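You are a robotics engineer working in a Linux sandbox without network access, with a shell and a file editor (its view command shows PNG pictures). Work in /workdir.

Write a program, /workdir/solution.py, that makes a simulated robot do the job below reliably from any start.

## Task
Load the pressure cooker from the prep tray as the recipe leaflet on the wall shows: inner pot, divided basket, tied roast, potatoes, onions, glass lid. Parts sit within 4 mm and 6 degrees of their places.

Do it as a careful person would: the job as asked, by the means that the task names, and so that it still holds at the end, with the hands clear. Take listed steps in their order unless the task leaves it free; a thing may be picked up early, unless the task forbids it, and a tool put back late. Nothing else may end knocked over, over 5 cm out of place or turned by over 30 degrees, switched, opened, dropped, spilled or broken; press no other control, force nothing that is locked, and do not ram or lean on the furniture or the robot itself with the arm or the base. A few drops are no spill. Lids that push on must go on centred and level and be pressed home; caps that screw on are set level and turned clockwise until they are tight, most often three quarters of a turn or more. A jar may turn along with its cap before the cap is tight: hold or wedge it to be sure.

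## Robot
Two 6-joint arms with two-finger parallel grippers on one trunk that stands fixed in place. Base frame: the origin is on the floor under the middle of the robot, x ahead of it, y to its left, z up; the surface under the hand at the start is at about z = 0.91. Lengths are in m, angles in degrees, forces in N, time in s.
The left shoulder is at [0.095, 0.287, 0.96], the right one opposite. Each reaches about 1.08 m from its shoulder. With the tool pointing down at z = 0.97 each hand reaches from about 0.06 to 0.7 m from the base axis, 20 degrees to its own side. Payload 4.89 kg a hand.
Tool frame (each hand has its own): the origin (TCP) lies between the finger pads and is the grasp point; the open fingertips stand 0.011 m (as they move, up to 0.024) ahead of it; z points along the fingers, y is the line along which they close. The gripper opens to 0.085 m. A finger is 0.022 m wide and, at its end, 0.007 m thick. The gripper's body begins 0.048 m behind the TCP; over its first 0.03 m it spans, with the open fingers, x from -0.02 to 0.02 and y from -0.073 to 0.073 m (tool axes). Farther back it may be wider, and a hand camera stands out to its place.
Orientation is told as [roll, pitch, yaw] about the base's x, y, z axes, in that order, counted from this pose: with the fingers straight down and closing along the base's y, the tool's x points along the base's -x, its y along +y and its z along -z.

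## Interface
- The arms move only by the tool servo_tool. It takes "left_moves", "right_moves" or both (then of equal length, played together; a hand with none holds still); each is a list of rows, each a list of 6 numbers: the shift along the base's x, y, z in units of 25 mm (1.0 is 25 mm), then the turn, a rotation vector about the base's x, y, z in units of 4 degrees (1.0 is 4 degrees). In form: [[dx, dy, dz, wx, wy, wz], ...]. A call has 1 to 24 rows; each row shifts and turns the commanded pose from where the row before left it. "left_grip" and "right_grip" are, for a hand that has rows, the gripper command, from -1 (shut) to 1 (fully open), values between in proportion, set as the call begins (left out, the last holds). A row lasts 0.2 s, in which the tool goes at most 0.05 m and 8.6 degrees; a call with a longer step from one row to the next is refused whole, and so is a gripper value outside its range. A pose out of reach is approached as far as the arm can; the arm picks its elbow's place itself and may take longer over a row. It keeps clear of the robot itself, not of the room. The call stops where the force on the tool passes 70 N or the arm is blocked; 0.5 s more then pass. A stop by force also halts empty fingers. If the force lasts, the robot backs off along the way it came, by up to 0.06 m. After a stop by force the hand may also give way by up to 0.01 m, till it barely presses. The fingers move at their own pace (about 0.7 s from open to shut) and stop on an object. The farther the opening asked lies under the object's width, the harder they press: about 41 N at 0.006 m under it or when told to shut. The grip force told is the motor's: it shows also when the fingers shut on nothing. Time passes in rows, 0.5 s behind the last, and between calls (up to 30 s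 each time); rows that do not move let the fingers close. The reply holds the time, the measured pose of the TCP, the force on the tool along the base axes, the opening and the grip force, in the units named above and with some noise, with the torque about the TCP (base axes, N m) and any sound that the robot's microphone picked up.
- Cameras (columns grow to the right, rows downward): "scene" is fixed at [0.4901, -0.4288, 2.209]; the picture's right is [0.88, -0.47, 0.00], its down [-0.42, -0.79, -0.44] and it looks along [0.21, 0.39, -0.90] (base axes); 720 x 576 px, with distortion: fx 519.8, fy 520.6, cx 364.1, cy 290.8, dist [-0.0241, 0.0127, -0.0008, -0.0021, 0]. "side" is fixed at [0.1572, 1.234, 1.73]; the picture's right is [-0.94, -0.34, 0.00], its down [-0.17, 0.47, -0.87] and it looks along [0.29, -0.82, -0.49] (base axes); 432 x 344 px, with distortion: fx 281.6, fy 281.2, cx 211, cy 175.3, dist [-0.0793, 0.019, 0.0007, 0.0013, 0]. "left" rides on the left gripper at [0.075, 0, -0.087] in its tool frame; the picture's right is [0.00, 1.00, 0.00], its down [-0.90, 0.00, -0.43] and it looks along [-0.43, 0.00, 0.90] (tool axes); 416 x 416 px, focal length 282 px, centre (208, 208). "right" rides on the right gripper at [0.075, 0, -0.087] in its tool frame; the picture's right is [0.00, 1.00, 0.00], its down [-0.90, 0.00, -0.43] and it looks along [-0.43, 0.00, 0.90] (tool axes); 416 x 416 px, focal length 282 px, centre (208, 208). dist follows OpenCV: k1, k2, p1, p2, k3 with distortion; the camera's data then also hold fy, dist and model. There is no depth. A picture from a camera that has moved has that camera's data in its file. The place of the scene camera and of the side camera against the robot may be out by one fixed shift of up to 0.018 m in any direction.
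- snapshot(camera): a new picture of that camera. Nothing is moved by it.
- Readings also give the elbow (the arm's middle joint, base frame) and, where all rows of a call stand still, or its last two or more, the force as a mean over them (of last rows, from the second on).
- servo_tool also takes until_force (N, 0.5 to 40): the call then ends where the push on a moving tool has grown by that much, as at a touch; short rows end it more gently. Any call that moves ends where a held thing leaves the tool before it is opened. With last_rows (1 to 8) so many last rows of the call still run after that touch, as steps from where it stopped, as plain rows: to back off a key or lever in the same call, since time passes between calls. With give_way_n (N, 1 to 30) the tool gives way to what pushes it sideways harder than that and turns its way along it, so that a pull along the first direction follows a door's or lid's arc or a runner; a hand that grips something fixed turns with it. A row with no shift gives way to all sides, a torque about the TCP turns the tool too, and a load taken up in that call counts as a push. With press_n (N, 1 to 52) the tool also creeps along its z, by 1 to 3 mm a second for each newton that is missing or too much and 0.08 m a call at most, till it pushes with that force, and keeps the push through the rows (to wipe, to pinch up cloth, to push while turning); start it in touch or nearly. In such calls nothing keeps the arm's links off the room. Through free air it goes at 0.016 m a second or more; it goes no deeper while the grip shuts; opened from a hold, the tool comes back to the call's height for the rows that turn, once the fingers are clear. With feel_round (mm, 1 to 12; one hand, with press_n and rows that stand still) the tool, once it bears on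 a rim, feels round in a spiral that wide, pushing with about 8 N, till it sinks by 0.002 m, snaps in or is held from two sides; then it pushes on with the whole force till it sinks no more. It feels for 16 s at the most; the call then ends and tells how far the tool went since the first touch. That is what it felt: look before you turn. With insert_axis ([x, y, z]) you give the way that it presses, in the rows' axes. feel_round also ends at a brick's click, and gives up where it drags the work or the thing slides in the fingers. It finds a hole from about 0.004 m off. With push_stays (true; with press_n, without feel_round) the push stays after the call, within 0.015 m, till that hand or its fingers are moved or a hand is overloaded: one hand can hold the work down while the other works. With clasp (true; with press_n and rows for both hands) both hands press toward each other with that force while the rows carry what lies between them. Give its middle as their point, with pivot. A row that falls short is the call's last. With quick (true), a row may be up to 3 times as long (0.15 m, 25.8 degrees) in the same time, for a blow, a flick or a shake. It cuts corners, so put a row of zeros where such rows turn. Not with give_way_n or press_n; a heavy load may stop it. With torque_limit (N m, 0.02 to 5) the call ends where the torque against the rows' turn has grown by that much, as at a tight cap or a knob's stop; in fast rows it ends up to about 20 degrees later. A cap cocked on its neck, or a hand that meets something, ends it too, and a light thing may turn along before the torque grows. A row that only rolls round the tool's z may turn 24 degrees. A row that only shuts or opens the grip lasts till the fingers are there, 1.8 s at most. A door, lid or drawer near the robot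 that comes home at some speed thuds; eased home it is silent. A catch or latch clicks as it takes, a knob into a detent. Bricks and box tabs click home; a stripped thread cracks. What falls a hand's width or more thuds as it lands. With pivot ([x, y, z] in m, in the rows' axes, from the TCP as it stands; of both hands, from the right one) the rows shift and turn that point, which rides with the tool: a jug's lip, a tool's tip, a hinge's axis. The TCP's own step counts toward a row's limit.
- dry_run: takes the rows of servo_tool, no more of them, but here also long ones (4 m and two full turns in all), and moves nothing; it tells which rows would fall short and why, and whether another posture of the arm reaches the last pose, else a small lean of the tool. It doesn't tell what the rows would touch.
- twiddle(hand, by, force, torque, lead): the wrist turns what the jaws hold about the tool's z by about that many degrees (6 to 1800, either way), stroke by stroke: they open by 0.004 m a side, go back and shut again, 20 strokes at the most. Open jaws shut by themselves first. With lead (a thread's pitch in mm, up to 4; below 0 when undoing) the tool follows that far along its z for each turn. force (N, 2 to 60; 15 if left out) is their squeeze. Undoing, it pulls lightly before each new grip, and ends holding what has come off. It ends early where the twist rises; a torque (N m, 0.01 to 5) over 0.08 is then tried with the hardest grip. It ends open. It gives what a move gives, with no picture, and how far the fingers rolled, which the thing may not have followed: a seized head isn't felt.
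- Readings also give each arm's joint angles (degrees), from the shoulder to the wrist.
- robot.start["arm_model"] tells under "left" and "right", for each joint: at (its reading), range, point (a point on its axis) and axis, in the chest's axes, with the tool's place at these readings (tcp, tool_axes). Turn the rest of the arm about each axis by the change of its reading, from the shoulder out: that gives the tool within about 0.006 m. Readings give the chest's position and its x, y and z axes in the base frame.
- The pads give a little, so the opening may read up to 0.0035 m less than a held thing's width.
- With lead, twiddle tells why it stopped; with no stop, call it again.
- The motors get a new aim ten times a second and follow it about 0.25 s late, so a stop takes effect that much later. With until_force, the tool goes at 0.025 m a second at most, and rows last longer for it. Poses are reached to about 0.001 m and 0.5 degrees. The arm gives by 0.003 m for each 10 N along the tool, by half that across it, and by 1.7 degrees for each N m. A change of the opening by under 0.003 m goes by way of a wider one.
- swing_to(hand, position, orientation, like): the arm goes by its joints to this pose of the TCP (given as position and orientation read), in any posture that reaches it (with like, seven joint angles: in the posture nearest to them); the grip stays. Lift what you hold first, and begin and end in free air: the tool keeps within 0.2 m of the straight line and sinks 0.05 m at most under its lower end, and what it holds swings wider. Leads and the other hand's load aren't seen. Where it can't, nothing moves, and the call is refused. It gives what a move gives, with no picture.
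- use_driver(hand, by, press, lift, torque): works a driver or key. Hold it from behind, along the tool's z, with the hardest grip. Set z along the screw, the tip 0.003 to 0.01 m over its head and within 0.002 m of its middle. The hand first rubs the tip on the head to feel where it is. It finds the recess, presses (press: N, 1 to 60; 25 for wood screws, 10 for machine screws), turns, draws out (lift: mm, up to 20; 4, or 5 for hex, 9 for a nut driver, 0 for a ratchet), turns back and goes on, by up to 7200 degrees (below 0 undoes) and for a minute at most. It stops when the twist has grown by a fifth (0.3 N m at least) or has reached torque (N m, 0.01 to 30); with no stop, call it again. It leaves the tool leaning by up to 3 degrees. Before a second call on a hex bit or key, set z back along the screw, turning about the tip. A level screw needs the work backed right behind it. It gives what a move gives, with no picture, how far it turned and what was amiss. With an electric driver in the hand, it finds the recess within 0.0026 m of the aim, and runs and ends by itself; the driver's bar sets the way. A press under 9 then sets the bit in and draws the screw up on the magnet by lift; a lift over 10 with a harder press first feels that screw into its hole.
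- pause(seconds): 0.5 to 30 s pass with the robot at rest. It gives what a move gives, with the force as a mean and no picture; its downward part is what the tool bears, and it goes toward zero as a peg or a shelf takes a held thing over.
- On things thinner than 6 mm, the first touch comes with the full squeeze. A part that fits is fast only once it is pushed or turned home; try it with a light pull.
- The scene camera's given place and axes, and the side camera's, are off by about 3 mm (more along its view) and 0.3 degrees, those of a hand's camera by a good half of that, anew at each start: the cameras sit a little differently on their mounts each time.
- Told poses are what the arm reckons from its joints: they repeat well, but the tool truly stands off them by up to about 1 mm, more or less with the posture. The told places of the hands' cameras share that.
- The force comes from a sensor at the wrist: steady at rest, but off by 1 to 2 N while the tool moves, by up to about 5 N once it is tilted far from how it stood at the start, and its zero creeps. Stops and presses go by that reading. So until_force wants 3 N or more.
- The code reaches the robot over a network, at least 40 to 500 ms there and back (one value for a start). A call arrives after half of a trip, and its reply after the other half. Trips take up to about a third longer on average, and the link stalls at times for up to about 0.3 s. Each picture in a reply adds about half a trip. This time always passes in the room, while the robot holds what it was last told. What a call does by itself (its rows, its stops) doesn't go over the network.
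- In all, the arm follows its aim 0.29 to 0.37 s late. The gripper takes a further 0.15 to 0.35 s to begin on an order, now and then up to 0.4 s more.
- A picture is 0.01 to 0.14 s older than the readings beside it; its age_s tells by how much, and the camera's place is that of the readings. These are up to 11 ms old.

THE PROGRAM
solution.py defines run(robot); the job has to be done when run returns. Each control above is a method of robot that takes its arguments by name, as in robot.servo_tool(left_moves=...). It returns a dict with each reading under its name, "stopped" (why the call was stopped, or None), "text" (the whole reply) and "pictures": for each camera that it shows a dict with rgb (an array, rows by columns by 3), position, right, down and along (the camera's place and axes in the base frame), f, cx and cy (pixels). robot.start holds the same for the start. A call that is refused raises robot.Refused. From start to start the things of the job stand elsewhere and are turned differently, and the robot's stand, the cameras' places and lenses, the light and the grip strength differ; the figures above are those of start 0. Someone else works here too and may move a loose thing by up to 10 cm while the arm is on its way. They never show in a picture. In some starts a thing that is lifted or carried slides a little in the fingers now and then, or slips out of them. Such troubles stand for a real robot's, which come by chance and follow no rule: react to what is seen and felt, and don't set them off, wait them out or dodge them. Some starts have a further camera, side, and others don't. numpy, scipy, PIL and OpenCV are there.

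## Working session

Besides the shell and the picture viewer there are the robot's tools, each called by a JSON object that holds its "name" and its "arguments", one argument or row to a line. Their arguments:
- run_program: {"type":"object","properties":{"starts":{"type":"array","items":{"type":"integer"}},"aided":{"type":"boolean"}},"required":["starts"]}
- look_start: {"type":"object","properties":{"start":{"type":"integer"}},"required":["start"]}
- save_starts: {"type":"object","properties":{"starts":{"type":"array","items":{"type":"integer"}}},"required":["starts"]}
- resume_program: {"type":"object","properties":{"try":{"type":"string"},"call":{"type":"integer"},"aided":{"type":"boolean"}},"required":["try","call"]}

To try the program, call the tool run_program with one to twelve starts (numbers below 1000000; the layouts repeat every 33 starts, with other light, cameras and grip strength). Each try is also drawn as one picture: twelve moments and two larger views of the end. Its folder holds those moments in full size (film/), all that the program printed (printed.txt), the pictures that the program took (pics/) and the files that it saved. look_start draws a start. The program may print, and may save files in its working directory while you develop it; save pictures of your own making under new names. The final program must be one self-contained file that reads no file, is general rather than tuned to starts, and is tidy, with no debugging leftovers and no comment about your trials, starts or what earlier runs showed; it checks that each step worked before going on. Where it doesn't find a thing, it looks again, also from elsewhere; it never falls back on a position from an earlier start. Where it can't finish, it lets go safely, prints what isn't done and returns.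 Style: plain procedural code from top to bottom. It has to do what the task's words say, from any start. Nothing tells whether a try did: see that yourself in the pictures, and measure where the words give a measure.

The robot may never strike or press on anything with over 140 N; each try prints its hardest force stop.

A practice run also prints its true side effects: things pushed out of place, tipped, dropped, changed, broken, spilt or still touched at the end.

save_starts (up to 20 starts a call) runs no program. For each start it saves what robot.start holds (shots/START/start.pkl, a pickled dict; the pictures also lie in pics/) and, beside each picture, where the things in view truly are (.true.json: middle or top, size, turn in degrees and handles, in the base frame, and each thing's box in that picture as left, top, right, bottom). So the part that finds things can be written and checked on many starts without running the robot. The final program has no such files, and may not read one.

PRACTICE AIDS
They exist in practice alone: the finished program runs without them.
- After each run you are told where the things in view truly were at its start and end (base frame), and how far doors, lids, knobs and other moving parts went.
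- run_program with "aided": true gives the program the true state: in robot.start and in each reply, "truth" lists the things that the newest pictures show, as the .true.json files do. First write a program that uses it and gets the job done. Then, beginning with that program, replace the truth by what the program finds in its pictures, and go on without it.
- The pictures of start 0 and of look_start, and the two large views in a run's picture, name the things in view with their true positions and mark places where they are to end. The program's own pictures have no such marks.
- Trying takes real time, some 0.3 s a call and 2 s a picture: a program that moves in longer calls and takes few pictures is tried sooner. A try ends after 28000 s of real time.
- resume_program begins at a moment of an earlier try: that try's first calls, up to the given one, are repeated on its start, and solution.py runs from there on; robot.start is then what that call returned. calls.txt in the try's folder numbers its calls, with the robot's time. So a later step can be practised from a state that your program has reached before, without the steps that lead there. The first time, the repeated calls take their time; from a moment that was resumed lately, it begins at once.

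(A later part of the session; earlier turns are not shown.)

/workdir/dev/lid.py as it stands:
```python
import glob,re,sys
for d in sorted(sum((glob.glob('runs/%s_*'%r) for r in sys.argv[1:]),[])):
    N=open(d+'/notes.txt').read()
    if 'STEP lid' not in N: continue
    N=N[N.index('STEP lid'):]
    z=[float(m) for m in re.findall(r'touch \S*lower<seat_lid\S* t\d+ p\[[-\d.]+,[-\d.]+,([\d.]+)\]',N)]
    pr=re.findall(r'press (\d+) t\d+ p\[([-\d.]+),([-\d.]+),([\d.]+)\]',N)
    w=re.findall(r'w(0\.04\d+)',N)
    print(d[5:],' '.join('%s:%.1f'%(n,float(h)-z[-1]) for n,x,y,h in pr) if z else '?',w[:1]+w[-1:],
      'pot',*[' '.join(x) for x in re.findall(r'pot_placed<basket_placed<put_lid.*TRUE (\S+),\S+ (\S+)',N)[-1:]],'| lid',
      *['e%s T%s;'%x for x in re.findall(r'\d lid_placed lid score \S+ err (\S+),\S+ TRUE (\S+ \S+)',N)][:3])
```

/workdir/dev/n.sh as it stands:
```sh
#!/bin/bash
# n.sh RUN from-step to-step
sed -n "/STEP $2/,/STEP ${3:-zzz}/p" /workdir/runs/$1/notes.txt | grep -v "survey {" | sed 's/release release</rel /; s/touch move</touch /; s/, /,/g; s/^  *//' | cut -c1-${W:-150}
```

{"name": "run_program", "arguments": {
  "starts": [75,10,15,16,17,18,19,20,22,25,26,27],
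  "aided": true
}}

```text
start 75: the program ran to its end; ended at 736 s after 338 calls; force stops 0; side effects: none; picture: runs/037_start75/film.png
truly, at the start (base frame, m): inner pot middle [0.48, 0.815, 0.992], turned -82.0 degrees; roasting basket middle [0.412, 0.493, 0.979], turned 102.0 degrees; basket divider middle [0.453, 0.312, 0.955], turned -89.0 degrees; basket divider middle [0.454, 0.267, 0.955], turned -89.0 degrees; tied roast middle [0.456, 0.194, 0.942], turned 3.0 degrees; red potato middle [0.413, 0.109, 0.935], turned -89.0 degrees; white onion middle [0.503, 0.111, 0.936], turned -89.0 degrees; red potato middle [0.515, -0.078, 0.931], turned -176.0 degrees; white onion middle [0.521, 0.023, 0.936], turned -107.0 degrees; glass lid middle [0.755, 0.756, 0.935], turned -90.0 degrees; plus key middle [0.607, 0.421, 1.068], slid to -0.0 (shut 0.0, open 0.002); minus key middle [0.61, 0.509, 1.068], slid to -0.0 (shut 0.0, open 0.002); meat key middle [0.608, 0.465, 1.022], slid to -0.0 (shut 0.0, open 0.002); steam key middle [0.607, 0.429, 1.022], slid to -0.0 (shut 0.0, open 0.002); rice key middle [0.61, 0.501, 1.022], slid to -0.0 (shut 0.0, open 0.002); slow key middle [0.608, 0.465, 0.993], slid to -0.0 (shut 0.0, open 0.002)
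truly, at the end (base frame, m): inner pot middle [0.766, 0.459, 1.078], turned -92.0 degrees; roasting basket middle [0.765, 0.459, 1.065], turned 88.0 degrees; basket divider middle [0.764, 0.423, 1.055], turned -93.0 degrees; basket divider middle [0.766, 0.494, 1.055], turned -92.0 degrees; tied roast middle [0.766, 0.459, 1.042], turned -2.0 degrees; red potato middle [0.787, 0.394, 1.035], turned -177.0 degrees; white onion middle [0.792, 0.521, 1.036], turned -16.0 degrees; red potato middle [0.737, 0.396, 1.035], turned 78.0 degrees; white onion middle [0.742, 0.525, 1.036], turned 6.0 degrees; glass lid middle [0.766, 0.459, 1.179], turned -92.0 degrees; cancel key middle [0.609, 0.491, 0.961], slid to -0.0 (shut 0.0, open 0.002); start key middle [0.607, 0.439, 0.961], slid to -0.0 (shut 0.0, open 0.002)
truly, parts that move: plus key slides from 0 (shut) to 2 (open) mm: -0 at the start, -0 to -0 on the way, -0 at the end; minus key slides from 0 (shut) to 2 (open) mm: -0 at the start, -0 to -0 on the way, -0 at the end; meat key slides from 0 (shut) to 2 (open) mm: -0 at the start, -0 to -0 on the way, -0 at the end; steam key slides from 0 (shut) to 2 (open) mm: -0 at the start, -0 to -0 on the way, -0 at the end; rice key slides from 0 (shut) to 2 (open) mm: -0 at the start, -0 to -0 on the way, -0 at the end; slow key slides from 0 (shut) to 2 (open) mm: -0 at the start, -0 to -0 on the way, -0 at the end; warm key slides from 0 (shut) to 2 (open) mm: -0 at the start, -0 to -0 on the way, -0 at the end; sear key slides from 0 (shut) to 2 (open) mm: -0 at the start, -0 to -0 on the way, -0 at the end
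The cooker is loaded.

start 10: the program ran to its end; ended at 459 s after 200 calls; force stops 0; side effects: none; picture: runs/037_start10/film.png
truly, at the start (base frame, m): inner pot middle [0.436, 0.61, 0.992], turned -85.0 degrees; roasting basket middle [0.379, 0.36, 0.977], turned 114.0 degrees; basket divider middle [0.4, 0.114, 0.955], turned -91.0 degrees; basket divider middle [0.399, 0.069, 0.955], turned -91.0 degrees; tied roast middle [0.374, 0.003, 0.942], turned 177.0 degrees; red potato middle [0.351, -0.086, 0.935], turned -91.0 degrees; white onion middle [0.441, -0.089, 0.936], turned -91.0 degrees; red potato middle [0.312, -0.171, 0.935], turned -108.0 degrees; white onion middle [0.446, -0.272, 0.932], turned 44.0 degrees; glass lid middle [0.704, 0.556, 0.935], turned -90.0 degrees; minus key middle [0.56, 0.309, 1.068], slid to -0.0 (shut 0.0, open 0.002); plus key middle [0.557, 0.222, 1.068], slid to -0.0 (shut 0.0, open 0.002); rice paddle middle [0.568, -0.162, 0.915], turned -87.0 degrees; beef roast middle [0.679, -0.394, 0.94]; rice key middle [0.56, 0.301, 1.022], slid to -0.0 (shut 0.0, open 0.002); meat key middle [0.558, 0.266, 1.022], slid to -0.0 (shut 0.0, open 0.002)
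truly, at the end (base frame, m): inner pot middle [0.714, 0.259, 1.078], turned -92.0 degrees; roasting basket middle [0.715, 0.26, 1.065], turned 88.0 degrees; basket divider middle [0.714, 0.226, 1.055], turned -92.0 degrees; basket divider middle [0.717, 0.296, 1.055], turned -92.0 degrees; tied roast middle [0.717, 0.26, 1.042], turned 177.0 degrees; red potato middle [0.738, 0.196, 1.035], turned -169.0 degrees; white onion middle [0.441, -0.089, 0.936], turned -91.0 degrees; red potato middle [0.312, -0.17, 0.935], turned -109.0 degrees; white onion middle [0.446, -0.272, 0.932], turned 44.0 degrees; glass lid middle [0.704, 0.556, 0.935], turned -90.0 degrees; rice paddle middle [0.568, -0.162, 0.915], turned -87.0 degrees; prep tray middle [0.399, 0.084, 0.921], turned -91.0 degrees; steam valve middle [0.692, -0.132, 0.934], turned to 0.0 degrees (shut 0.0, open 60.0); beef roast middle [0.679, -0.394, 0.94]
truly, parts that move: minus key slides from 0 (shut) to 2 (open) mm: -0 at the start, -0 to -0 on the way, -0 at the end; plus key slides from 0 (shut) to 2 (open) mm: -0 at the start, -0 to -0 on the way, -0 at the end; rice key slides from 0 (shut) to 2 (open) mm: -0 at the start, -0 to -0 on the way, -0 at the end; meat key slides from 0 (shut) to 2 (open) mm: -0 at the start, -0 to -0 on the way, -0 at the end; steam key slides from 0 (shut) to 2 (open) mm: -0 at the start, -0 to -0 on the way, -0 at the end; sear key slides from 0 (shut) to 2 (open) mm: -0 at the start, -0 to -0 on the way, -0 at the end; box front inner flap turns from 0 (shut) to 150 (open) degrees: -0 at the start, -0 to -0 on the way, -0 at the end; box near outer flap turns from 0 (shut) to 150 (open) degrees: 6.4 at the start, 6.4 to 6.4 on the way, 6.4 at the end
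second potato: the arm does not reach there
second potato: the arm does not reach there
Stopping: the arm does not reach there
Not done: second potato, first onion, second onion, lid

start 15: the program ran to its end; ended at 785 s after 353 calls; force stops 0; side effects: none; picture: runs/037_start15/film.png
truly, at the start (base frame, m): inner pot middle [0.477, 0.756, 0.992], turned -83.0 degrees; roasting basket middle [0.465, 0.395, 0.979], turned -90.0 degrees; basket divider middle [0.465, 0.255, 0.955], turned -90.0 degrees; basket divider middle [0.465, 0.21, 0.955], turned -90.0 degrees; tied roast middle [0.465, 0.137, 0.942], turned 2.0 degrees; red potato middle [0.42, 0.053, 0.935], turned -90.0 degrees; white onion middle [0.389, -0.118, 0.932], turned 34.0 degrees; red potato middle [0.49, -0.169, 0.931], turned -37.0 degrees; white onion middle [0.524, -0.022, 0.936], turned 43.0 degrees; glass lid middle [0.755, 0.706, 0.935], turned -90.0 degrees; plus key middle [0.607, 0.371, 1.068], slid to -0.0 (shut 0.0, open 0.002); minus key middle [0.61, 0.459, 1.068], slid to -0.0 (shut 0.0, open 0.002); steam key middle [0.607, 0.379, 1.022], slid to -0.0 (shut 0.0, open 0.002); meat key middle [0.608, 0.415, 1.022], slid to -0.0 (shut 0.0, open 0.002); rice key middle [0.61, 0.451, 1.022], slid to -0.0 (shut 0.0, open 0.002); prep tray middle [0.465, 0.225, 0.921], turned -90.0 degrees
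truly, at the end (base frame, m): inner pot middle [0.765, 0.41, 1.078], turned -91.0 degrees; roasting basket middle [0.766, 0.41, 1.065], turned -92.0 degrees; basket divider middle [0.767, 0.445, 1.055], turned -92.0 degrees; basket divider middle [0.765, 0.374, 1.055], turned -92.0 degrees; tied roast middle [0.765, 0.409, 1.042], turned -2.0 degrees; red potato middle [0.79, 0.345, 1.035], turned -167.0 degrees; white onion middle [0.742, 0.475, 1.036], turned 147.0 degrees; red potato middle [0.739, 0.346, 1.035], turned -151.0 degrees; white onion middle [0.793, 0.471, 1.036], turned 115.0 degrees; glass lid middle [0.765, 0.41, 1.179], turned -92.0 degrees
truly, parts that move: plus key slides from 0 (shut) to 2 (open) mm: -0 at the start, -0 to -0 on the way, -0 at the end; minus key slides from 0 (shut) to 2 (open) mm: -0 at the start, -0 to -0 on the way, -0 at the end; steam key slides from 0 (shut) to 2 (open) mm: -0 at the start, -0 to -0 on the way, -0 at the end; meat key slides from 0 (shut) to 2 (open) mm: -0 at the start, -0 to -0 on the way, -0 at the end; rice key slides from 0 (shut) to 2 (open) mm: -0 at the start, -0 to -0 on the way, -0 at the end; warm key slides from 0 (shut) to 2 (open) mm: -0 at the start, -0 to -0 on the way, -0 at the end; slow key slides from 0 (shut) to 2 (open) mm: -0 at the start, -0 to -0 on the way, -0 at the end; sear key slides from 0 (shut) to 2 (open) mm: -0 at the start, -0 to -0 on the way, -0 at the end
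The cooker is loaded.

start 16: the program ran to its end; ended at 976 s after 403 calls; force stops 0; side effects: none; picture: runs/037_start16/film.png
truly, at the start (base frame, m): inner pot middle [0.477, 0.413, 0.992], turned -84.0 degrees; roasting basket middle [0.45, 0.143, 0.977], turned 81.0 degrees; basket divider middle [0.465, -0.095, 0.955], turned -90.0 degrees; basket divider middle [0.465, -0.14, 0.955], turned -90.0 degrees; tied roast middle [0.465, -0.213, 0.942], turned 2.0 degrees; red potato middle [0.42, -0.297, 0.935], turned -90.0 degrees; white onion middle [0.501, -0.511, 0.932], turned 81.0 degrees; red potato middle [0.397, -0.46, 0.931], turned -141.0 degrees; white onion middle [0.535, -0.313, 0.936], turned -92.0 degrees; glass lid middle [0.754, 0.356, 0.935], turned -90.0 degrees; minus key middle [0.61, 0.109, 1.068], slid to -0.0 (shut 0.0, open 0.002); plus key middle [0.607, 0.021, 1.068], slid to -0.0 (shut 0.0, open 0.002); rice key middle [0.61, 0.101, 1.022], slid to -0.0 (shut 0.0, open 0.002); meat key middle [0.608, 0.065, 1.022], slid to -0.0 (shut 0.0, open 0.002); steam key middle [0.607, 0.029, 1.022], slid to -0.0 (shut 0.0, open 0.002); sear key middle [0.61, 0.101, 0.993], slid to -0.0 (shut 0.0, open 0.002)
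truly, at the end (base frame, m): inner pot middle [0.765, 0.059, 1.078], turned -89.0 degrees; roasting basket middle [0.766, 0.06, 1.065], turned 90.0 degrees; basket divider middle [0.766, 0.095, 1.055], turned -90.0 degrees; basket divider middle [0.768, 0.024, 1.055], turned -90.0 degrees; tied roast middle [0.767, 0.06, 1.042], turned 0.0 degrees; red potato middle [0.793, -0.003, 1.035], turned -163.0 degrees; white onion middle [0.791, 0.122, 1.036], turned 155.0 degrees; red potato middle [0.742, -0.004, 1.035], turned 109.0 degrees; white onion middle [0.742, 0.123, 1.036], turned 80.0 degrees; glass lid middle [0.765, 0.059, 1.179], turned -90.0 degrees; box front inner flap middle [0.788, 0.688, 1.255], turned to -0.0 degrees (shut 0.0, open 150.0); box near outer flap middle [0.84, 0.555, 1.27], turned to 6.4 degrees (shut 0.0, open 150.0)
truly, parts that move: minus key slides from 0 (shut) to 2 (open) mm: -0 at the start, -0 to -0 on the way, -0 at the end; plus key slides from 0 (shut) to 2 (open) mm: -0 at the start, -0 to -0 on the way, -0 at the end; rice key slides from 0 (shut) to 2 (open) mm: -0 at the start, -0 to -0 on the way, -0 at the end; meat key slides from 0 (shut) to 2 (open) mm: -0 at the start, -0 to -0 on the way, -0 at the end; steam key slides from 0 (shut) to 2 (open) mm: -0 at the start, -0 to -0 on the way, -0 at the end; sear key slides from 0 (shut) to 2 (open) mm: -0 at the start, -0 to -0 on the way, -0 at the end; box front inner flap turns from 0 (shut) to 150 (open) degrees: -0 at the start, -0 to -0 on the way, -0 at the end; box near outer flap turns from 0 (shut) to 150 (open) degrees: 6.4 at the start, 6.4 to 6.4 on the way, 6.4 at the end
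basket: the basket is no longer where it was seen
basket: the basket is no longer where it was seen
The cooker is loaded.

start 17: the program ran to its end; ended at 950 s after 402 calls; force stops 0; side effects: none; picture: runs/037_start17/film.png
truly, at the start (base frame, m): inner pot middle [0.482, 0.698, 0.992], turned -7.0 degrees; roasting basket middle [0.422, 0.423, 0.977], turned -91.0 degrees; basket divider middle [0.465, 0.205, 0.955], turned -90.0 degrees; basket divider middle [0.465, 0.16, 0.955], turned -90.0 degrees; tied roast middle [0.465, 0.087, 0.942], turned 2.0 degrees; red potato middle [0.42, 0.003, 0.935], turned -90.0 degrees; white onion middle [0.51, 0.003, 0.936], turned -90.0 degrees; red potato middle [0.483, -0.186, 0.931], turned -32.0 degrees; white onion middle [0.487, -0.072, 0.936], turned 94.0 degrees; glass lid middle [0.755, 0.656, 0.935], turned -90.0 degrees; plus key middle [0.607, 0.321, 1.068], slid to -0.0 (shut 0.0, open 0.002); minus key middle [0.61, 0.409, 1.068], slid to -0.0 (shut 0.0, open 0.002); steam key middle [0.607, 0.329, 1.022], slid to -0.0 (shut 0.0, open 0.002); meat key middle [0.608, 0.365, 1.022], slid to -0.0 (shut 0.0, open 0.002); rice key middle [0.61, 0.401, 1.022], slid to -0.0 (shut 0.0, open 0.002); warm key middle [0.607, 0.329, 0.993], slid to -0.0 (shut 0.0, open 0.002)
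truly, at the end (base frame, m): inner pot middle [0.767, 0.361, 1.078], turned -19.0 degrees; roasting basket middle [0.768, 0.36, 1.065], turned -92.0 degrees; basket divider middle [0.769, 0.395, 1.055], turned -92.0 degrees; basket divider middle [0.766, 0.324, 1.055], turned -92.0 degrees; tied roast middle [0.768, 0.359, 1.042], turned -2.0 degrees; red potato middle [0.792, 0.296, 1.035], turned -179.0 degrees; white onion middle [0.795, 0.423, 1.036], turned -46.0 degrees; red potato middle [0.74, 0.295, 1.035], turned -150.0 degrees; white onion middle [0.743, 0.423, 1.036], turned -143.0 degrees; glass lid middle [0.767, 0.361, 1.179], turned -92.0 degrees; rice key middle [0.61, 0.401, 1.022], slid to -0.0 (shut 0.0, open 0.002); meat key middle [0.608, 0.365, 1.022], slid to -0.0 (shut 0.0, open 0.002); steam key middle [0.607, 0.329, 1.022], slid to -0.0 (shut 0.0, open 0.002); sear key middle [0.61, 0.401, 0.993], slid to -0.0 (shut 0.0, open 0.002); slow key middle [0.608, 0.365, 0.993], slid to -0.0 (shut 0.0, open 0.002); warm key middle [0.607, 0.329, 0.993], slid to -0.0 (shut 0.0, open 0.002)
truly, parts that move: plus key slides from 0 (shut) to 2 (open) mm: -0 at the start, -0 to -0 on the way, -0 at the end; minus key slides from 0 (shut) to 2 (open) mm: -0 at the start, -0 to -0 on the way, -0 at the end; steam key slides from 0 (shut) to 2 (open) mm: -0 at the start, -0 to -0 on the way, -0 at the end; meat key slides from 0 (shut) to 2 (open) mm: -0 at the start, -0 to -0 on the way, -0 at the end; rice key slides from 0 (shut) to 2 (open) mm: -0 at the start, -0 to -0 on the way, -0 at the end; warm key slides from 0 (shut) to 2 (open) mm: -0 at the start, -0 to -0 on the way, -0 at the end; sear key slides from 0 (shut) to 2 (open) mm: -0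 at the start, -0 to -0 on the way, -0 at the end; pot sensor slides from 0 (shut) to 4 (open) mm: -0 at the start, -0 to 4 on the way, 4 at the end
first onion: stopped in row 9 (left hand): the held thing left the tool; the commanded pose is now the measured one
first onion: not seen in its place
The cooker is loaded.

start 18: the program ran to its end; ended at 903 s after 396 calls; force stops 0; side effects: none; picture: runs/037_start18/film.png
truly, at the start (base frame, m): inner pot middle [0.53, 0.565, 0.992], turned -82.0 degrees; roasting basket middle [0.487, 0.212, 0.979], turned 64.0 degrees; basket divider middle [0.515, 0.055, 0.955], turned -90.0 degrees; basket divider middle [0.515, 0.01, 0.955], turned -90.0 degrees; tied roast middle [0.515, -0.063, 0.942], turned 2.0 degrees; red potato middle [0.47, -0.147, 0.935], turned -90.0 degrees; white onion middle [0.56, -0.147, 0.936], turned -90.0 degrees; red potato middle [0.401, -0.273, 0.931], turned 68.0 degrees; white onion middle [0.599, -0.372, 0.932], turned 132.0 degrees; glass lid middle [0.805, 0.506, 0.935], turned -90.0 degrees; plus key middle [0.657, 0.171, 1.068], slid to -0.0 (shut 0.0, open 0.002); minus key middle [0.66, 0.259, 1.068], slid to -0.0 (shut 0.0, open 0.002); meat key middle [0.658, 0.215, 1.022], slid to -0.0 (shut 0.0, open 0.002); steam key middle [0.657, 0.179, 1.022], slid to -0.0 (shut 0.0, open 0.002); rice key middle [0.66, 0.251, 1.022], slid to -0.0 (shut 0.0, open 0.002); rice paddle middle [0.668, -0.213, 0.915], turned -87.0 degrees
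truly, at the end (base frame, m): inner pot middle [0.816, 0.209, 1.078], turned -94.0 degrees; roasting basket middle [0.816, 0.209, 1.065], turned 87.0 degrees; basket divider middle [0.819, 0.244, 1.055], turned -93.0 degrees; basket divider middle [0.815, 0.174, 1.055], turned -93.0 degrees; tied roast middle [0.816, 0.209, 1.042], turned -3.0 degrees; red potato middle [0.837, 0.144, 1.035], turned -171.0 degrees; white onion middle [0.794, 0.273, 1.036], turned 20.0 degrees; red potato middle [0.787, 0.146, 1.035], turned -67.0 degrees; white onion middle [0.845, 0.27, 1.036], turned -135.0 degrees; glass lid middle [0.817, 0.209, 1.179], turned -94.0 degrees; minus key middle [0.66, 0.259, 1.068], slid to -0.0 (shut 0.0, open 0.002)
truly, parts that move: plus key slides from 0 (shut) to 2 (open) mm: -0 at the start, -0 to -0 on the way, -0 at the end; minus key slides from 0 (shut) to 2 (open) mm: -0 at the start, -0 to -0 on the way, -0 at the end; meat key slides from 0 (shut) to 2 (open) mm: -0 at the start, -0 to -0 on the way, -0 at the end; steam key slides from 0 (shut) to 2 (open) mm: -0 at the start, -0 to -0 on the way, -0 at the end; rice key slides from 0 (shut) to 2 (open) mm: -0 at the start, -0 to -0 on the way, -0 at the end; slow key slides from 0 (shut) to 2 (open) mm: -0 at the start, -0 to -0 on the way, -0 at the end; box front inner flap turns from 0 (shut) to 150 (open) degrees: -0 at the start, -0 to -0 on the way, -0 at the end; box near outer flap turns from 0 (shut) to 150 (open) degrees: 6.4 at the start, 6.4 to 6.4 on the way, 6.4 at the end
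first onion: the onion is no longer where it was seen
The cooker is loaded.

start 19: the program ran to its end; ended at 1258 s after 585 calls; force stops 0; side effects: none; picture: runs/037_start19/film.png
truly, at the start (base frame, m): inner pot middle [0.488, 0.668, 0.992], turned -86.0 degrees; roasting basket middle [0.447, 0.365, 0.979], turned 21.0 degrees; basket divider middle [0.465, 0.155, 0.955], turned -90.0 degrees; basket divider middle [0.465, 0.11, 0.955], turned -90.0 degrees; tied roast middle [0.465, 0.037, 0.942], turned 2.0 degrees; red potato middle [0.42, -0.047, 0.935], turned -90.0 degrees; white onion middle [0.51, -0.047, 0.936], turned -90.0 degrees; red potato middle [0.49, -0.294, 0.931], turned 95.0 degrees; white onion middle [0.509, -0.21, 0.932], turned 163.0 degrees; glass lid middle [0.755, 0.606, 0.935], turned -90.0 degrees; minus key middle [0.61, 0.359, 1.068], slid to -0.0 (shut 0.0, open 0.002); plus key middle [0.607, 0.271, 1.068], slid to -0.0 (shut 0.0, open 0.002); meat key middle [0.608, 0.315, 1.022], slid to -0.0 (shut 0.0, open 0.002); rice key middle [0.61, 0.351, 1.022], slid to -0.0 (shut 0.0, open 0.002); steam key middle [0.607, 0.279, 1.022], slid to -0.0 (shut 0.0, open 0.002); prep tray middle [0.465, 0.125, 0.921], turned -90.0 degrees
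truly, at the end (base frame, m): inner pot middle [0.767, 0.31, 1.078], turned -96.0 degrees; roasting basket middle [0.767, 0.31, 1.065], turned 85.0 degrees; basket divider middle [0.771, 0.345, 1.055], turned -95.0 degrees; basket divider middle [0.764, 0.275, 1.055], turned -95.0 degrees; tied roast middle [0.768, 0.31, 1.042], turned -6.0 degrees; red potato middle [0.787, 0.245, 1.035], turned -176.0 degrees; white onion middle [0.799, 0.372, 1.036], turned -22.0 degrees; red potato middle [0.736, 0.249, 1.035], turned 40.0 degrees; white onion middle [0.748, 0.375, 1.036], turned -88.0 degrees; glass lid middle [0.767, 0.31, 1.179], turned -96.0 degrees
truly, parts that move: minus key slides from 0 (shut) to 2 (open) mm: -0 at the start, -0 to -0 on the way, -0 at the end; plus key slides from 0 (shut) to 2 (open) mm: -0 at the start, -0 to -0 on the way, -0 at the end; meat key slides from 0 (shut) to 2 (open) mm: -0 at the start, -0 to -0 on the way, -0 at the end; rice key slides from 0 (shut) to 2 (open) mm: -0 at the start, -0 to -0 on the way, -0 at the end; steam key slides from 0 (shut) to 2 (open) mm: -0 at the start, -0 to -0 on the way, -0 at the end; slow key slides from 0 (shut) to 2 (open) mm: -0 at the start, -0 to -0 on the way, -0 at the end; box near outer flap turns from 0 (shut) to 150 (open) degrees: 6.4 at the start, 6.4 to 6.4 on the way, 6.4 at the end; box front inner flap turns from 0 (shut) to 150 (open) degrees: -0 at the start, -0 to -0 on the way, -0 at the end
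inner pot: the inner pot is not held as it should be
basket: stopped in row 10 (left hand): the held thing left the tool; the commanded pose is now the measured one
basket: not seen in its place
basket: stopped in row 8 (left hand): the held thing left the tool; the commanded pose is now the measured one
basket: not seen in its place
left divider: stopped in row 6 (left hand): the held thing left the tool; the commanded pose is now the measured one
left divider: not seen in its place
roast: the roast has rolled in the fingers and would not land square
lid: stopped in row 6 (left hand): the held thing left the tool; the commanded pose is now the measured one
lid: not seen in its place
lid: stopped in row 6 (left hand): the held thing left the tool; the commanded pose is now the measured one
lid: not seen in its place
The cooker is loaded.

start 20: the program ran to its end; ended at 1053 s after 455 calls; force stops 0; side effects: none; picture: runs/037_start20/film.png
truly, at the start (base frame, m): inner pot middle [0.48, 0.515, 0.992], turned -82.0 degrees; roasting basket middle [0.457, 0.167, 0.979], turned -91.0 degrees; basket divider middle [0.453, 0.027, 0.955], turned -91.0 degrees; basket divider middle [0.452, -0.018, 0.955], turned -91.0 degrees; tied roast middle [0.45, -0.091, 0.942], turned 1.0 degrees; red potato middle [0.403, -0.174, 0.935], turned -91.0 degrees; white onion middle [0.493, -0.176, 0.936], turned -91.0 degrees; red potato middle [0.396, -0.423, 0.931], turned 4.0 degrees; white onion middle [0.497, -0.373, 0.932], turned -164.0 degrees; glass lid middle [0.754, 0.456, 0.935], turned -90.0 degrees; minus key middle [0.61, 0.209, 1.068], slid to -0.0 (shut 0.0, open 0.002); rice key middle [0.61, 0.201, 1.022], slid to -0.0 (shut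 0.0, open 0.002); plus key middle [0.607, 0.121, 1.068], slid to -0.0 (shut 0.0, open 0.002); meat key middle [0.608, 0.165, 1.022], slid to -0.0 (shut 0.0, open 0.002); sear key middle [0.61, 0.201, 0.993], slid to -0.0 (shut 0.0, open 0.002); steam key middle [0.607, 0.129, 1.022], slid to -0.0 (shut 0.0, open 0.002)
truly, at the end (base frame, m): inner pot middle [0.766, 0.16, 1.078], turned -93.0 degrees; roasting basket middle [0.766, 0.159, 1.065], turned -94.0 degrees; basket divider middle [0.763, 0.124, 1.055], turned -94.0 degrees; basket divider middle [0.768, 0.194, 1.055], turned -94.0 degrees; tied roast middle [0.765, 0.159, 1.042], turned -6.0 degrees; red potato middle [0.786, 0.093, 1.035], turned -169.0 degrees; white onion middle [0.796, 0.22, 1.036], turned -20.0 degrees; red potato middle [0.736, 0.098, 1.035], turned -104.0 degrees; white onion middle [0.745, 0.224, 1.036], turned -54.0 degrees; glass lid middle [0.766, 0.16, 1.179], turned -94.0 degrees
truly, parts that move: minus key slides from 0 (shut) to 2 (open) mm: -0 at the start, -0 to -0 on the way, -0 at the end; rice key slides from 0 (shut) to 2 (open) mm: -0 at the start, -0 to -0 on the way, -0 at the end; plus key slides from 0 (shut) to 2 (open) mm: -0 at the start, -0 to -0 on the way, -0 at the end; meat key slides from 0 (shut) to 2 (open) mm: -0 at the start, -0 to -0 on the way, -0 at the end; sear key slides from 0 (shut) to 2 (open) mm: -0 at the start, -0 to -0 on the way, -0 at the end; steam key slides from 0 (shut) to 2 (open) mm: -0 at the start, -0 to -0 on the way, -0 at the end; box front inner flap turns from 0 (shut) to 150 (open) degrees: -0 at the start, -0 to -0 on the way, -0 at the end; box near outer flap turns from 0 (shut) to 150 (open) degrees: 6.4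 at the start, 6.4 to 6.4 on the way, 6.4 at the end
The cooker is loaded.

start 22: the program ran to its end; ended at 939 s after 380 calls; force stops 0; side effects: none; picture: runs/037_start22/film.png
truly, at the start (base frame, m): inner pot middle [0.48, 0.715, 0.992], turned -82.0 degrees; roasting basket middle [0.425, 0.442, 0.977], turned 162.0 degrees; basket divider middle [0.45, 0.215, 0.955], turned -91.0 degrees; basket divider middle [0.449, 0.17, 0.955], turned -91.0 degrees; tied roast middle [0.447, 0.097, 0.942], turned 1.0 degrees; red potato middle [0.4, 0.014, 0.935], turned -91.0 degrees; white onion middle [0.49, 0.012, 0.936], turned -91.0 degrees; red potato middle [0.487, -0.226, 0.931], turned 83.0 degrees; white onion middle [0.503, -0.127, 0.932], turned 101.0 degrees; glass lid middle [0.755, 0.656, 0.935], turned -90.0 degrees; plus key middle [0.607, 0.321, 1.068], slid to -0.0 (shut 0.0, open 0.002); prep tray middle [0.449, 0.185, 0.921], turned -91.0 degrees; minus key middle [0.61, 0.409, 1.068], slid to -0.0 (shut 0.0, open 0.002); steam key middle [0.607, 0.329, 1.022], slid to -0.0 (shut 0.0, open 0.002); meat key middle [0.608, 0.365, 1.022], slid to -0.0 (shut 0.0, open 0.002); rice paddle middle [0.618, -0.063, 0.915], turned -87.0 degrees
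truly, at the end (base frame, m): inner pot middle [0.766, 0.36, 1.078], turned -91.0 degrees; roasting basket middle [0.765, 0.359, 1.065], turned 89.0 degrees; basket divider middle [0.765, 0.324, 1.055], turned -91.0 degrees; basket divider middle [0.765, 0.393, 1.055], turned -91.0 degrees; tied roast middle [0.765, 0.358, 1.042], turned -2.0 degrees; red potato middle [0.789, 0.294, 1.035], turned -167.0 degrees; white onion middle [0.791, 0.421, 1.036], turned -13.0 degrees; red potato middle [0.739, 0.294, 1.035], turned -32.0 degrees; white onion middle [0.741, 0.422, 1.036], turned -144.0 degrees; glass lid middle [0.766, 0.36, 1.179], turned -91.0 degrees; rice key middle [0.61, 0.401, 1.022], slid to -0.0 (shut 0.0, open 0.002); meat key middle [0.608, 0.365, 1.022], slid to -0.0 (shut 0.0, open 0.002); sear key middle [0.61, 0.401, 0.993], slid to -0.0 (shut 0.0, open 0.002)
truly, parts that move: plus key slides from 0 (shut) to 2 (open) mm: -0 at the start, -0 to -0 on the way, -0 at the end; minus key slides from 0 (shut) to 2 (open) mm: -0 at the start, -0 to -0 on the way, -0 at the end; steam key slides from 0 (shut) to 2 (open) mm: -0 at the start, -0 to -0 on the way, -0 at the end; meat key slides from 0 (shut) to 2 (open) mm: -0 at the start, -0 to -0 on the way, -0 at the end; rice key slides from 0 (shut) to 2 (open) mm: -0 at the start, -0 to -0 on the way, -0 at the end; warm key slides from 0 (shut) to 2 (open) mm: -0 at the start, -0 to -0 on the way, -0 at the end; sear key slides from 0 (shut) to 2 (open) mm: -0 at the start, -0 to -0 on the way, -0 at the end; pot sensor slides from 0 (shut) to 4 (open) mm: -0 at the start, -0 to -0 on the way, -0 at the end
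second potato: the potato is no longer where it was seen
The cooker is loaded.

start 25: the program ran to its end; ended at 1197 s after 493 calls; force stops 0; side effects: none; picture: runs/037_start25/film.png
truly, at the start (base frame, m): inner pot middle [0.529, 0.461, 0.992], turned -82.0 degrees; roasting basket middle [0.485, 0.177, 0.977], turned -94.0 degrees; basket divider middle [0.513, -0.037, 0.955], turned -90.0 degrees; basket divider middle [0.513, -0.082, 0.955], turned -90.0 degrees; tied roast middle [0.528, -0.138, 0.942], turned -175.0 degrees; red potato middle [0.468, -0.239, 0.935], turned -90.0 degrees; white onion middle [0.548, -0.41, 0.932], turned 25.0 degrees; red potato middle [0.539, -0.495, 0.931], turned 90.0 degrees; white onion middle [0.577, -0.307, 0.936], turned 175.0 degrees; glass lid middle [0.804, 0.406, 0.935], turned -90.0 degrees; minus key middle [0.66, 0.159, 1.068], slid to -0.0 (shut 0.0, open 0.002); plus key middle [0.657, 0.072, 1.068], slid to -0.0 (shut 0.0, open 0.002); meat key middle [0.658, 0.116, 1.022], slid to -0.0 (shut 0.0, open 0.002); rice key middle [0.66, 0.151, 1.022], slid to -0.0 (shut 0.0, open 0.002); steam key middle [0.657, 0.08, 1.022], slid to -0.0 (shut 0.0, open 0.002); prep tray middle [0.513, -0.067, 0.921], turned -90.0 degrees
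truly, at the end (base frame, m): inner pot middle [0.814, 0.11, 1.078], turned -92.0 degrees; roasting basket middle [0.814, 0.109, 1.065], turned -91.0 degrees; basket divider middle [0.814, 0.145, 1.055], turned -91.0 degrees; basket divider middle [0.813, 0.075, 1.055], turned -91.0 degrees; tied roast middle [0.814, 0.109, 1.042], turned 179.0 degrees; red potato middle [0.84, 0.048, 1.035], turned -176.0 degrees; white onion middle [0.841, 0.173, 1.036], turned 117.0 degrees; red potato middle [0.788, 0.046, 1.035], turned 24.0 degrees; white onion middle [0.791, 0.174, 1.036], turned -82.0 degrees; glass lid middle [0.814, 0.11, 1.179], turned -92.0 degrees
truly, parts that move: minus key slides from 0 (shut) to 2 (open) mm: -0 at the start, -0 to -0 on the way, -0 at the end; plus key slides from 0 (shut) to 2 (open) mm: -0 at the start, -0 to -0 on the way, -0 at the end; meat key slides from 0 (shut) to 2 (open) mm: -0 at the start, -0 to -0 on the way, -0 at the end; rice key slides from 0 (shut) to 2 (open) mm: -0 at the start, -0 to -0 on the way, -0 at the end; steam key slides from 0 (shut) to 2 (open) mm: -0 at the start, -0 to -0 on the way, -0 at the end; slow key slides from 0 (shut) to 2 (open) mm: -0 at the start, -0 to -0 on the way, -0 at the end; box front inner flap turns from 0 (shut) to 150 (open) degrees: -0 at the start, -0 to -0 on the way, -0 at the end; box near outer flap turns from 0 (shut) to 150 (open) degrees: 6.4 at the start, 6.4 to 6.4 on the way, 6.4 at the end
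roast: the roast has rolled in the fingers and would not land square
roast: the roast has rolled in the fingers and would not land square
first onion: the onion is no longer where it was seen
The cooker is loaded.

start 26: the program ran to its end; ended at 220 s after 83 calls; force stops 0; side effects: none; picture: runs/037_start26/film.png
truly, at the start (base frame, m): inner pot middle [0.443, 0.693, 0.992], turned 5.0 degrees; roasting basket middle [0.453, 0.351, 0.979], turned -89.0 degrees; basket divider middle [0.457, 0.211, 0.955], turned -89.0 degrees; basket divider middle [0.458, 0.166, 0.955], turned -89.0 degrees; tied roast middle [0.436, 0.092, 0.942], turned 170.0 degrees; red potato middle [0.416, 0.008, 0.935], turned -89.0 degrees; white onion middle [0.506, 0.01, 0.936], turned -89.0 degrees; red potato middle [0.418, -0.06, 0.935], turned -39.0 degrees; white onion middle [0.427, -0.167, 0.932], turned 89.0 degrees; glass lid middle [0.755, 0.656, 0.935], turned -90.0 degrees; prep tray middle [0.457, 0.181, 0.921], turned -89.0 degrees; plus key middle [0.607, 0.321, 1.068], slid to -0.0 (shut 0.0, open 0.002); minus key middle [0.61, 0.409, 1.068], slid to -0.0 (shut 0.0, open 0.002); rice paddle middle [0.618, -0.063, 0.915], turned -87.0 degrees; steam key middle [0.607, 0.329, 1.022], slid to -0.0 (shut 0.0, open 0.002); meat key middle [0.608, 0.365, 1.022], slid to -0.0 (shut 0.0, open 0.002)
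truly, at the end (base frame, m): inner pot middle [0.766, 0.36, 1.078], turned -2.0 degrees; roasting basket middle [0.453, 0.351, 0.979], turned -89.0 degrees; basket divider middle [0.457, 0.211, 0.955], turned -89.0 degrees; basket divider middle [0.458, 0.166, 0.955], turned -89.0 degrees; tied roast middle [0.436, 0.092, 0.942], turned 170.0 degrees; red potato middle [0.416, 0.008, 0.935], turned -89.0 degrees; white onion middle [0.506, 0.01, 0.936], turned -89.0 degrees; red potato middle [0.418, -0.06, 0.935], turned -39.0 degrees; white onion middle [0.427, -0.167, 0.932], turned 89.0 degrees; glass lid middle [0.755, 0.656, 0.935], turned -90.0 degrees; steam key middle [0.607, 0.329, 1.022], slid to -0.0 (shut 0.0, open 0.002); meat key middle [0.608, 0.365, 1.022], slid to -0.0 (shut 0.0, open 0.002); rice key middle [0.61, 0.401, 1.022], slid to -0.0 (shut 0.0, open 0.002); warm key middle [0.607, 0.329, 0.993], slid to -0.0 (shut 0.0, open 0.002); slow key middle [0.608, 0.365, 0.993], slid to -0.0 (shut 0.0, open 0.002); sear key middle [0.61, 0.401, 0.993], slid to -0.0 (shut 0.0, open 0.002)
truly, parts that move: plus key slides from 0 (shut) to 2 (open) mm: -0 at the start, -0 to -0 on the way, -0 at the end; minus key slides from 0 (shut) to 2 (open) mm: -0 at the start, -0 to -0 on the way, -0 at the end; steam key slides from 0 (shut) to 2 (open) mm: -0 at the start, -0 to -0 on the way, -0 at the end; meat key slides from 0 (shut) to 2 (open) mm: -0 at the start, -0 to -0 on the way, -0 at the end; rice key slides from 0 (shut) to 2 (open) mm: -0 at the start, -0 to -0 on the way, -0 at the end; warm key slides from 0 (shut) to 2 (open) mm: -0 at the start, -0 to -0 on the way, -0 at the end; sear key slides from 0 (shut) to 2 (open) mm: -0 at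 the start, -0 to -0 on the way, -0 at the end; slow key slides from 0 (shut) to 2 (open) mm: -0 at the start, -0 to -0 on the way, -0 at the end
Stopping: no basket is to be seen
Not done: basket, left divider, right divider, roast, first potato, second potato, first onion, second onion, lid

start 27: the program ran to its end; ended at 960 s after 404 calls; force stops 0; side effects: none; picture: runs/037_start27/film.png
truly, at the start (base frame, m): inner pot middle [0.48, 0.815, 0.992], turned -82.0 degrees; roasting basket middle [0.465, 0.445, 0.979], turned -90.0 degrees; basket divider middle [0.465, 0.305, 0.955], turned -90.0 degrees; basket divider middle [0.465, 0.26, 0.955], turned -90.0 degrees; tied roast middle [0.465, 0.187, 0.942], turned 2.0 degrees; red potato middle [0.42, 0.103, 0.935], turned -90.0 degrees; white onion middle [0.51, 0.103, 0.936], turned -90.0 degrees; red potato middle [0.363, -0.046, 0.931], turned -37.0 degrees; white onion middle [0.497, -0.057, 0.932], turned -16.0 degrees; glass lid middle [0.755, 0.756, 0.935], turned -90.0 degrees; plus key middle [0.607, 0.421, 1.068], slid to -0.0 (shut 0.0, open 0.002); rice paddle middle [0.618, 0.037, 0.915], turned -87.0 degrees; minus key middle [0.61, 0.509, 1.068], slid to -0.0 (shut 0.0, open 0.002); steam key middle [0.607, 0.429, 1.022], slid to -0.0 (shut 0.0, open 0.002); prep tray middle [0.465, 0.275, 0.921], turned -90.0 degrees; meat key middle [0.608, 0.465, 1.022], slid to -0.0 (shut 0.0, open 0.002)
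truly, at the end (base frame, m): inner pot middle [0.767, 0.461, 1.078], turned -90.0 degrees; roasting basket middle [0.767, 0.461, 1.065], turned -89.0 degrees; basket divider middle [0.767, 0.426, 1.055], turned -89.0 degrees; basket divider middle [0.766, 0.496, 1.055], turned -89.0 degrees; tied roast middle [0.769, 0.461, 1.042], turned 0.0 degrees; red potato middle [0.793, 0.398, 1.035], turned -164.0 degrees; white onion middle [0.791, 0.524, 1.036], turned -12.0 degrees; red potato middle [0.741, 0.396, 1.035], turned -157.0 degrees; white onion middle [0.74, 0.524, 1.036], turned 39.0 degrees; glass lid middle [0.767, 0.461, 1.179], turned -90.0 degrees; rice key middle [0.61, 0.501, 1.022], slid to -0.0 (shut 0.0, open 0.002); meat key middle [0.608, 0.465, 1.022], slid to -0.0 (shut 0.0, open 0.002); steam key middle [0.607, 0.429, 1.022], slid to -0.0 (shut 0.0, open 0.002); sear key middle [0.61, 0.501, 0.993], slid to -0.0 (shut 0.0, open 0.002); slow key middle [0.608, 0.465, 0.993], slid to -0.0 (shut 0.0, open 0.002); warm key middle [0.607, 0.429, 0.993], slid to -0.0 (shut 0.0, open 0.002)
truly, parts that move: plus key slides from 0 (shut) to 2 (open) mm: -0 at the start, -0 to -0 on the way, -0 at the end; minus key slides from 0 (shut) to 2 (open) mm: -0 at the start, -0 to -0 on the way, -0 at the end; steam key slides from 0 (shut) to 2 (open) mm: -0 at the start, -0 to -0 on the way, -0 at the end; meat key slides from 0 (shut) to 2 (open) mm: -0 at the start, -0 to -0 on the way, -0 at the end; rice key slides from 0 (shut) to 2 (open) mm: -0 at the start, -0 to -0 on the way, -0 at the end; warm key slides from 0 (shut) to 2 (open) mm: -0 at the start, -0 to -0 on the way, -0 at the end; sear key slides from 0 (shut) to 2 (open) mm: -0 at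 the start, -0 to -0 on the way, -0 at the end; pot sensor slides from 0 (shut) to 4 (open) mm: -0 at the start, -0 to 4 on the way, 4 at the end
The cooker is loaded.
```

```bash
cd /workdir; cp dev/sol.py dev/sol_037.py; python3 dev/res.py 037; grep -H ROLL runs/037_*/notes.txt | cut -c10-; python3 dev/lid.py 037; W=200 dev/n.sh 037_start10 'second potato'; tail -12 runs/037_start10/calls.txt | cut -c1-250; grep -v "^   #.*\(touch\|release\|shut\)" runs/037_start26/notes.txt | cut -c1-420
```

```text
10 pot(-1,-1)f0 bask(0,0) div(0,1) div(1,1) roast(2,0) p(0,1) | slides 1 stirs 0 
15 pot(0,0)f1 bask(1,0) div(1,0) div(1,-1) roast(0,-1) p(2,0) p(1,-1) o(0,0) o(1,-2) lid(0,0) | slides 5 stirs 1 
16 pot(0,-1)f3 bask(1,0)y2 div(0,0)y2 div(4,-1)y2! roast(2,0)y2 p(5,2)! p(4,-1)! o(-1,-1) o(0,-2) lid(0,-1)y2 | slides 2 stirs 1 
17 pot(2,1)f1 bask(3,0) div(3,0) div(2,-1) roast(3,-1) p(4,1)! p(2,-2) o(3,0) o(1,-2) lid(2,1) | slides 6 stirs 1 
18 pot(1,-1)f-2 bask(1,-1) div(3,-1) div(1,-1) roast(1,-1) p(-1,-1) p(-1,-1) o(2,-2) o(3,-3)! lid(2,-1)y-2 | slides 5 stirs 1 
19 pot(2,0)f-4 bask(2,0)y-3 div(5,0)y-3! div(0,0)y-3 roast(3,0)y-4 p(-1,0) p(-2,2) o(7,-1)! o(6,0)! lid(2,0)y-4 | slides 9 stirs 1 | thud
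20 pot(1,0)f-1 bask(1,-1)y-2 div(-1,-1)y-2 div(2,-1)y-2 roast(0,-1)y-4 p(-2,-2) p(-2,1) o(4,-3)! o(3,-1) lid(1,0)y-2 | slides 8 stirs 1 
22 pot(1,0)f1 bask(0,-1) div(1,-1) div(-1,-2) roast(0,-2) p(1,-1) p(1,-3) o(-1,-2) o(-1,-3) lid(1,0) | slides 5 stirs 1 
25 pot(-1,0)f0 bask(-1,-1) div(-2,0) div(-1,0) roast(-1,-1) p(2,3) p(0,-1) o(-1,0) o(-1,-1) lid(-1,0) | slides 6 stirs 1 
26 pot(1,0)f0 | slides 0 stirs 0 
27 pot(2,1)f2 bask(2,1)y3 div(3,1)y3 div(0,1)y3 roast(4,1)y2! p(5,3)! p(3,-1) o(-1,1) o(-2,-1) lid(2,1)y2 | slides 6 stirs 1 
75 pot(1,-1)f0 bask(0,-1) div(0,-2) div(0,-1) roast(1,-1) p(-1,-1) p(-1,-1) o(0,-2) o(0,0) lid(1,-1) | slides 3 stirs 1 
start10/notes.txt:   ROLL 0.5 ncc 0.88 along [2.6,0.8]
start15/notes.txt:   ROLL -0.25 ncc 0.90 along [2.5,2.6]
start16/notes.txt:   ROLL 0.0 ncc 0.89 along [3.1,1.5]
start17/notes.txt:   ROLL 0.0 ncc 0.89 along [3.6,1.5]
start18/notes.txt:   ROLL 0.25 ncc 0.83 along [4.6,1.8]
start19/notes.txt:   ROLL -2.0 ncc 0.94 along [2.6,0.9]
start19/notes.txt:   ROLL -0.25 ncc 0.96 along [0.7,0.1]
start20/notes.txt:   ROLL 1.0 ncc 0.94 along [3.0,3.4]
start22/notes.txt:   ROLL 0.25 ncc 0.88 along [3.0,0.9]
start25/notes.txt:   ROLL 7.25 ncc 0.85 along [1.6,1.7]
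start25/notes.txt:   ROLL -8.0 ncc 0.81 along [2.3,3.4]
start25/notes.txt:   ROLL 1.0 ncc 0.89 along [1.0,2.9]
start27/notes.txt:   ROLL -1.0 ncc 0.93 along [0.1,-0.3]
start75/notes.txt:   ROLL 0.25 ncc 0.86 along [1.8,1.9]
037_start15 8:-4.2 48:-6.6 ['0.0448', '0.0448'] pot [0.0,1.0 y-92 | lid e[0.1,0.7 T[0.0,0.0,1179.0] y-92; e[0.1,0.9 T[0.0,0.0,1179.0] y-92;
037_start16 8:-3.4 48:-6.2 ['0.0448', '0.0448'] pot [-1.0,0.0 y-91 | lid e[1.4,-0.5 T[-2.0,-1.0,1179.0] y-90; e[-0.1,-0.3 T[-2.0,-1.0,1179.0] y-90; e[1.2,-0.4 T[0.0,-1.0,1179.0] y-90;
037_start17 8:-1.1 48:-6.1 ['0.0448', '0.0448'] pot [2.0,0.0 y-20 | lid e[1.7,-1.6 T[-1.0,-1.0,1179.0] y-92; e[-0.2,-1.7 T[-1.0,-1.0,1179.0] y-92; e[1.7,-2.0 T[2.0,1.0,1179.0] y-92;
037_start18 8:-3.0 48:-6.4 ['0.0449', '0.0445'] pot [1.0,0.0 y-92 | lid e[1.4,-1.0 T[-1.0,-1.0,1179.0] y-94; e[-0.7,-0.6 T[-1.0,-1.0,1179.0] y-94; e[1.6,-1.0 T[2.0,-1.0,1179.0] y-94;
037_start19 8:-3.0 48:-6.8 ['0.0449', '0.0444'] pot [0.0,0.0 y-92 | lid e[2.8,-292.5 T[-9.0,296.0,935.0] y-90; e[15.0,-295.4 T[-11.0,296.0,935.0] y-91; e[-0.2,-0.4 T[-1.0,-1.0,1179.0] y-95;
037_start20 8:-4.1 48:-6.1 ['0.0449', '0.0445'] pot [0.0,0.0 y-92 | lid e[0.8,-0.6 T[-1.0,0.0,1179.0] y-94; e[-1.4,-0.3 T[-1.0,0.0,1179.0] y-94; e[1.4,-0.5 T[1.0,0.0,1179.0] y-94;
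037_start22 8:-3.4 48:-6.3 ['0.0448', '0.0448'] pot [1.0,0.0 y-92 | lid e[0.1,0.1 T[0.0,-1.0,1179.0] y-91; e[-0.1,0.2 T[0.0,-1.0,1179.0] y-91; e[-0.2,-0.1 T[1.0,0.0,1179.0] y-91;
037_start25 8:-3.7 48:-6.6 ['0.0448', '0.0448'] pot [0.0,1.0 y-93 | lid e[0.8,-0.5 T[-1.0,0.0,1179.0] y-92; e[-0.7,-0.4 T[-1.0,0.0,1179.0] y-92;
037_start27 8:-3.2 48:-6.4 ['0.0449', '0.0449'] pot [0.0,0.0 y-92 | lid e[1.1,-0.8 T[-2.0,-1.0,1179.0] y-90; e[-1.1,-0.8 T[-2.0,-1.0,1179.0] y-90; e[1.2,-0.2 T[2.0,1.0,1179.0] y-90;
037_start75 8:-2.7 48:-6.7 ['0.0449', '0.0444'] pot [-1.0,0.0 y-93 | lid e[0.5,-0.1 T[-3.0,-2.0,1179.0] y-93; e[-0.5,0.7 T[-3.0,-2.0,1179.0] y-93; e[-0.4,-0.4 T[1.0,-1.0,1179.0] y-92;
#181 STEP second potato t422
PRINT second potato: the arm does not reach there
#183 rel let_go t429 p[-407.4,-422.2,1213.3] o[-0.3,5.5,0.0] F[0.4,-0.7,0.4] w0.0853 g0 
#187 close left potato score 0.96 err [-1.7,0.9,-1.0] TRUE [-403.0,-431.0,935.0] y-108 t0
yaw -15
#190 grasp<put_vegetable potato score 0.86 last 0.76 err [-1.7,1.1,-1.0] TRUE [-403.0,-431.0,935.0] y-108 t0
#193 shut t444 p[-405.0,-430.6,952.8] o[-0.2,-13.1,-14.7] F[0.7,-0.8,3.4] w0.0452 g44 
PRINT second potato: the arm does not reach there
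#197 rel let_go t453 p[-404.4,-429.8,952.6] o[0.1,-13.1,-15.2] F[0.6,-0.3,0.3] w0.0452 g43 
PRINT Stopping: the arm does not reach there
PRINT Not done: second potato,first onion,second onion,lid
189 437.0 s servo_tool
190 437.2 s snapshot
191 438.6 s servo_tool
192 441.4 s servo_tool
193 443.7 s servo_tool
194 445.7 s servo_tool
195 447.6 s servo_tool
196 448.8 s servo_tool
197 453.3 s servo_tool
198 454.9 s servo_tool
199 457.2 s servo_tool
200 459.2 s servo_tool
#14 survey {'cooker': [[0.76, 0.36]], 'inner pot': [[0.44, 0.69]], 'basket': [[0.45, 0.35]], 'divider': [[0.46, 0.21], [0.46, 0.17], [0.36, 0.34], [0.39, 0.09]], 'roast': [[0.44, 0.09]], 'potato': [[0.42, 0.01], [0.42, -0.06]], 'onion': [[0.51, 0.01], [0.43, -0.17]], 'lid': [[0.75, 0.66]]} {'left': '[2.4,-0.4,-6.4]', 'right': '[-1.0,-1.0,-0.2]'}
#14 STEP find the cooker t35
   #16 close left cooker score 1.70 err [0.5,-1.0,0.0] TRUE [0.0,0.0,1031.0] y-92 t0
#16 STEP inner pot t50
   #18 close left inner pot score 1.21 err [-0.4,0.0,-0.0] TRUE [-322.0,333.0,992.0] y5 t0
   #22 grasp<put_pot inner pot score 1.10 last 0.58 err [0.1,0.0,-0.0] TRUE [-322.0,333.0,992.0] y5 t0
   #26 put_pot inner pot score 0.10 err [0.5,-1.7,-1.0] TRUE [-323.0,340.0,993.0] y9 t0
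   #46 pot_placed inner pot score 1.48 err [-0.5,-0.9,-0.0] TRUE [1.0,0.0,1078.0] y-2 t0
#46 STEP basket t130
   #49 close: no basket [0.45, 0.35, 0.91]
#63 survey {'cooker': [], 'inner pot': [], 'basket': [[0.45, 0.35]], 'divider': [[0.46, 0.21], [0.46, 0.17], [0.37, 0.36], [0.37, 0.33], [0.57, 0.36]], 'roast': [[0.44, 0.09]], 'potato': [[0.42, 0.01], [0.42, -0.06]], 'onion': [[0.51, 0.01], [0.43, -0.17]], 'lid': [[0.75, 0.66]]} {'left': '[2.0,-0.4,-6.0]', 'right': '[-1.0,-0.8,-0.4]'}
   #66 close: no basket [0.45, 0.35, 0.91]
#80 survey {'cooker': [], 'inner pot': [], 'basket': [[0.45, 0.35]], 'divider': [[0.46, 0.17], [0.46, 0.21], [0.56, 0.35]], 'roast': [[0.44, 0.09]], 'potato': [[0.42, -0.06], [0.42, 0.01]], 'onion': [[0.51, 0.01], [0.43, -0.17]], 'lid': [[0.75, 0.66]]} {'left': '[2.0,-0.4,-6.0]', 'right': '[-1.0,-1.4,-0.2]'}
   #83 close: no basket [0.45, 0.35, 0.91]
PRINT Stopping: no basket is to be seen
PRINT Not done: basket, left divider, right divider, roast, first potato, second potato, first onion, second onion, lid
```

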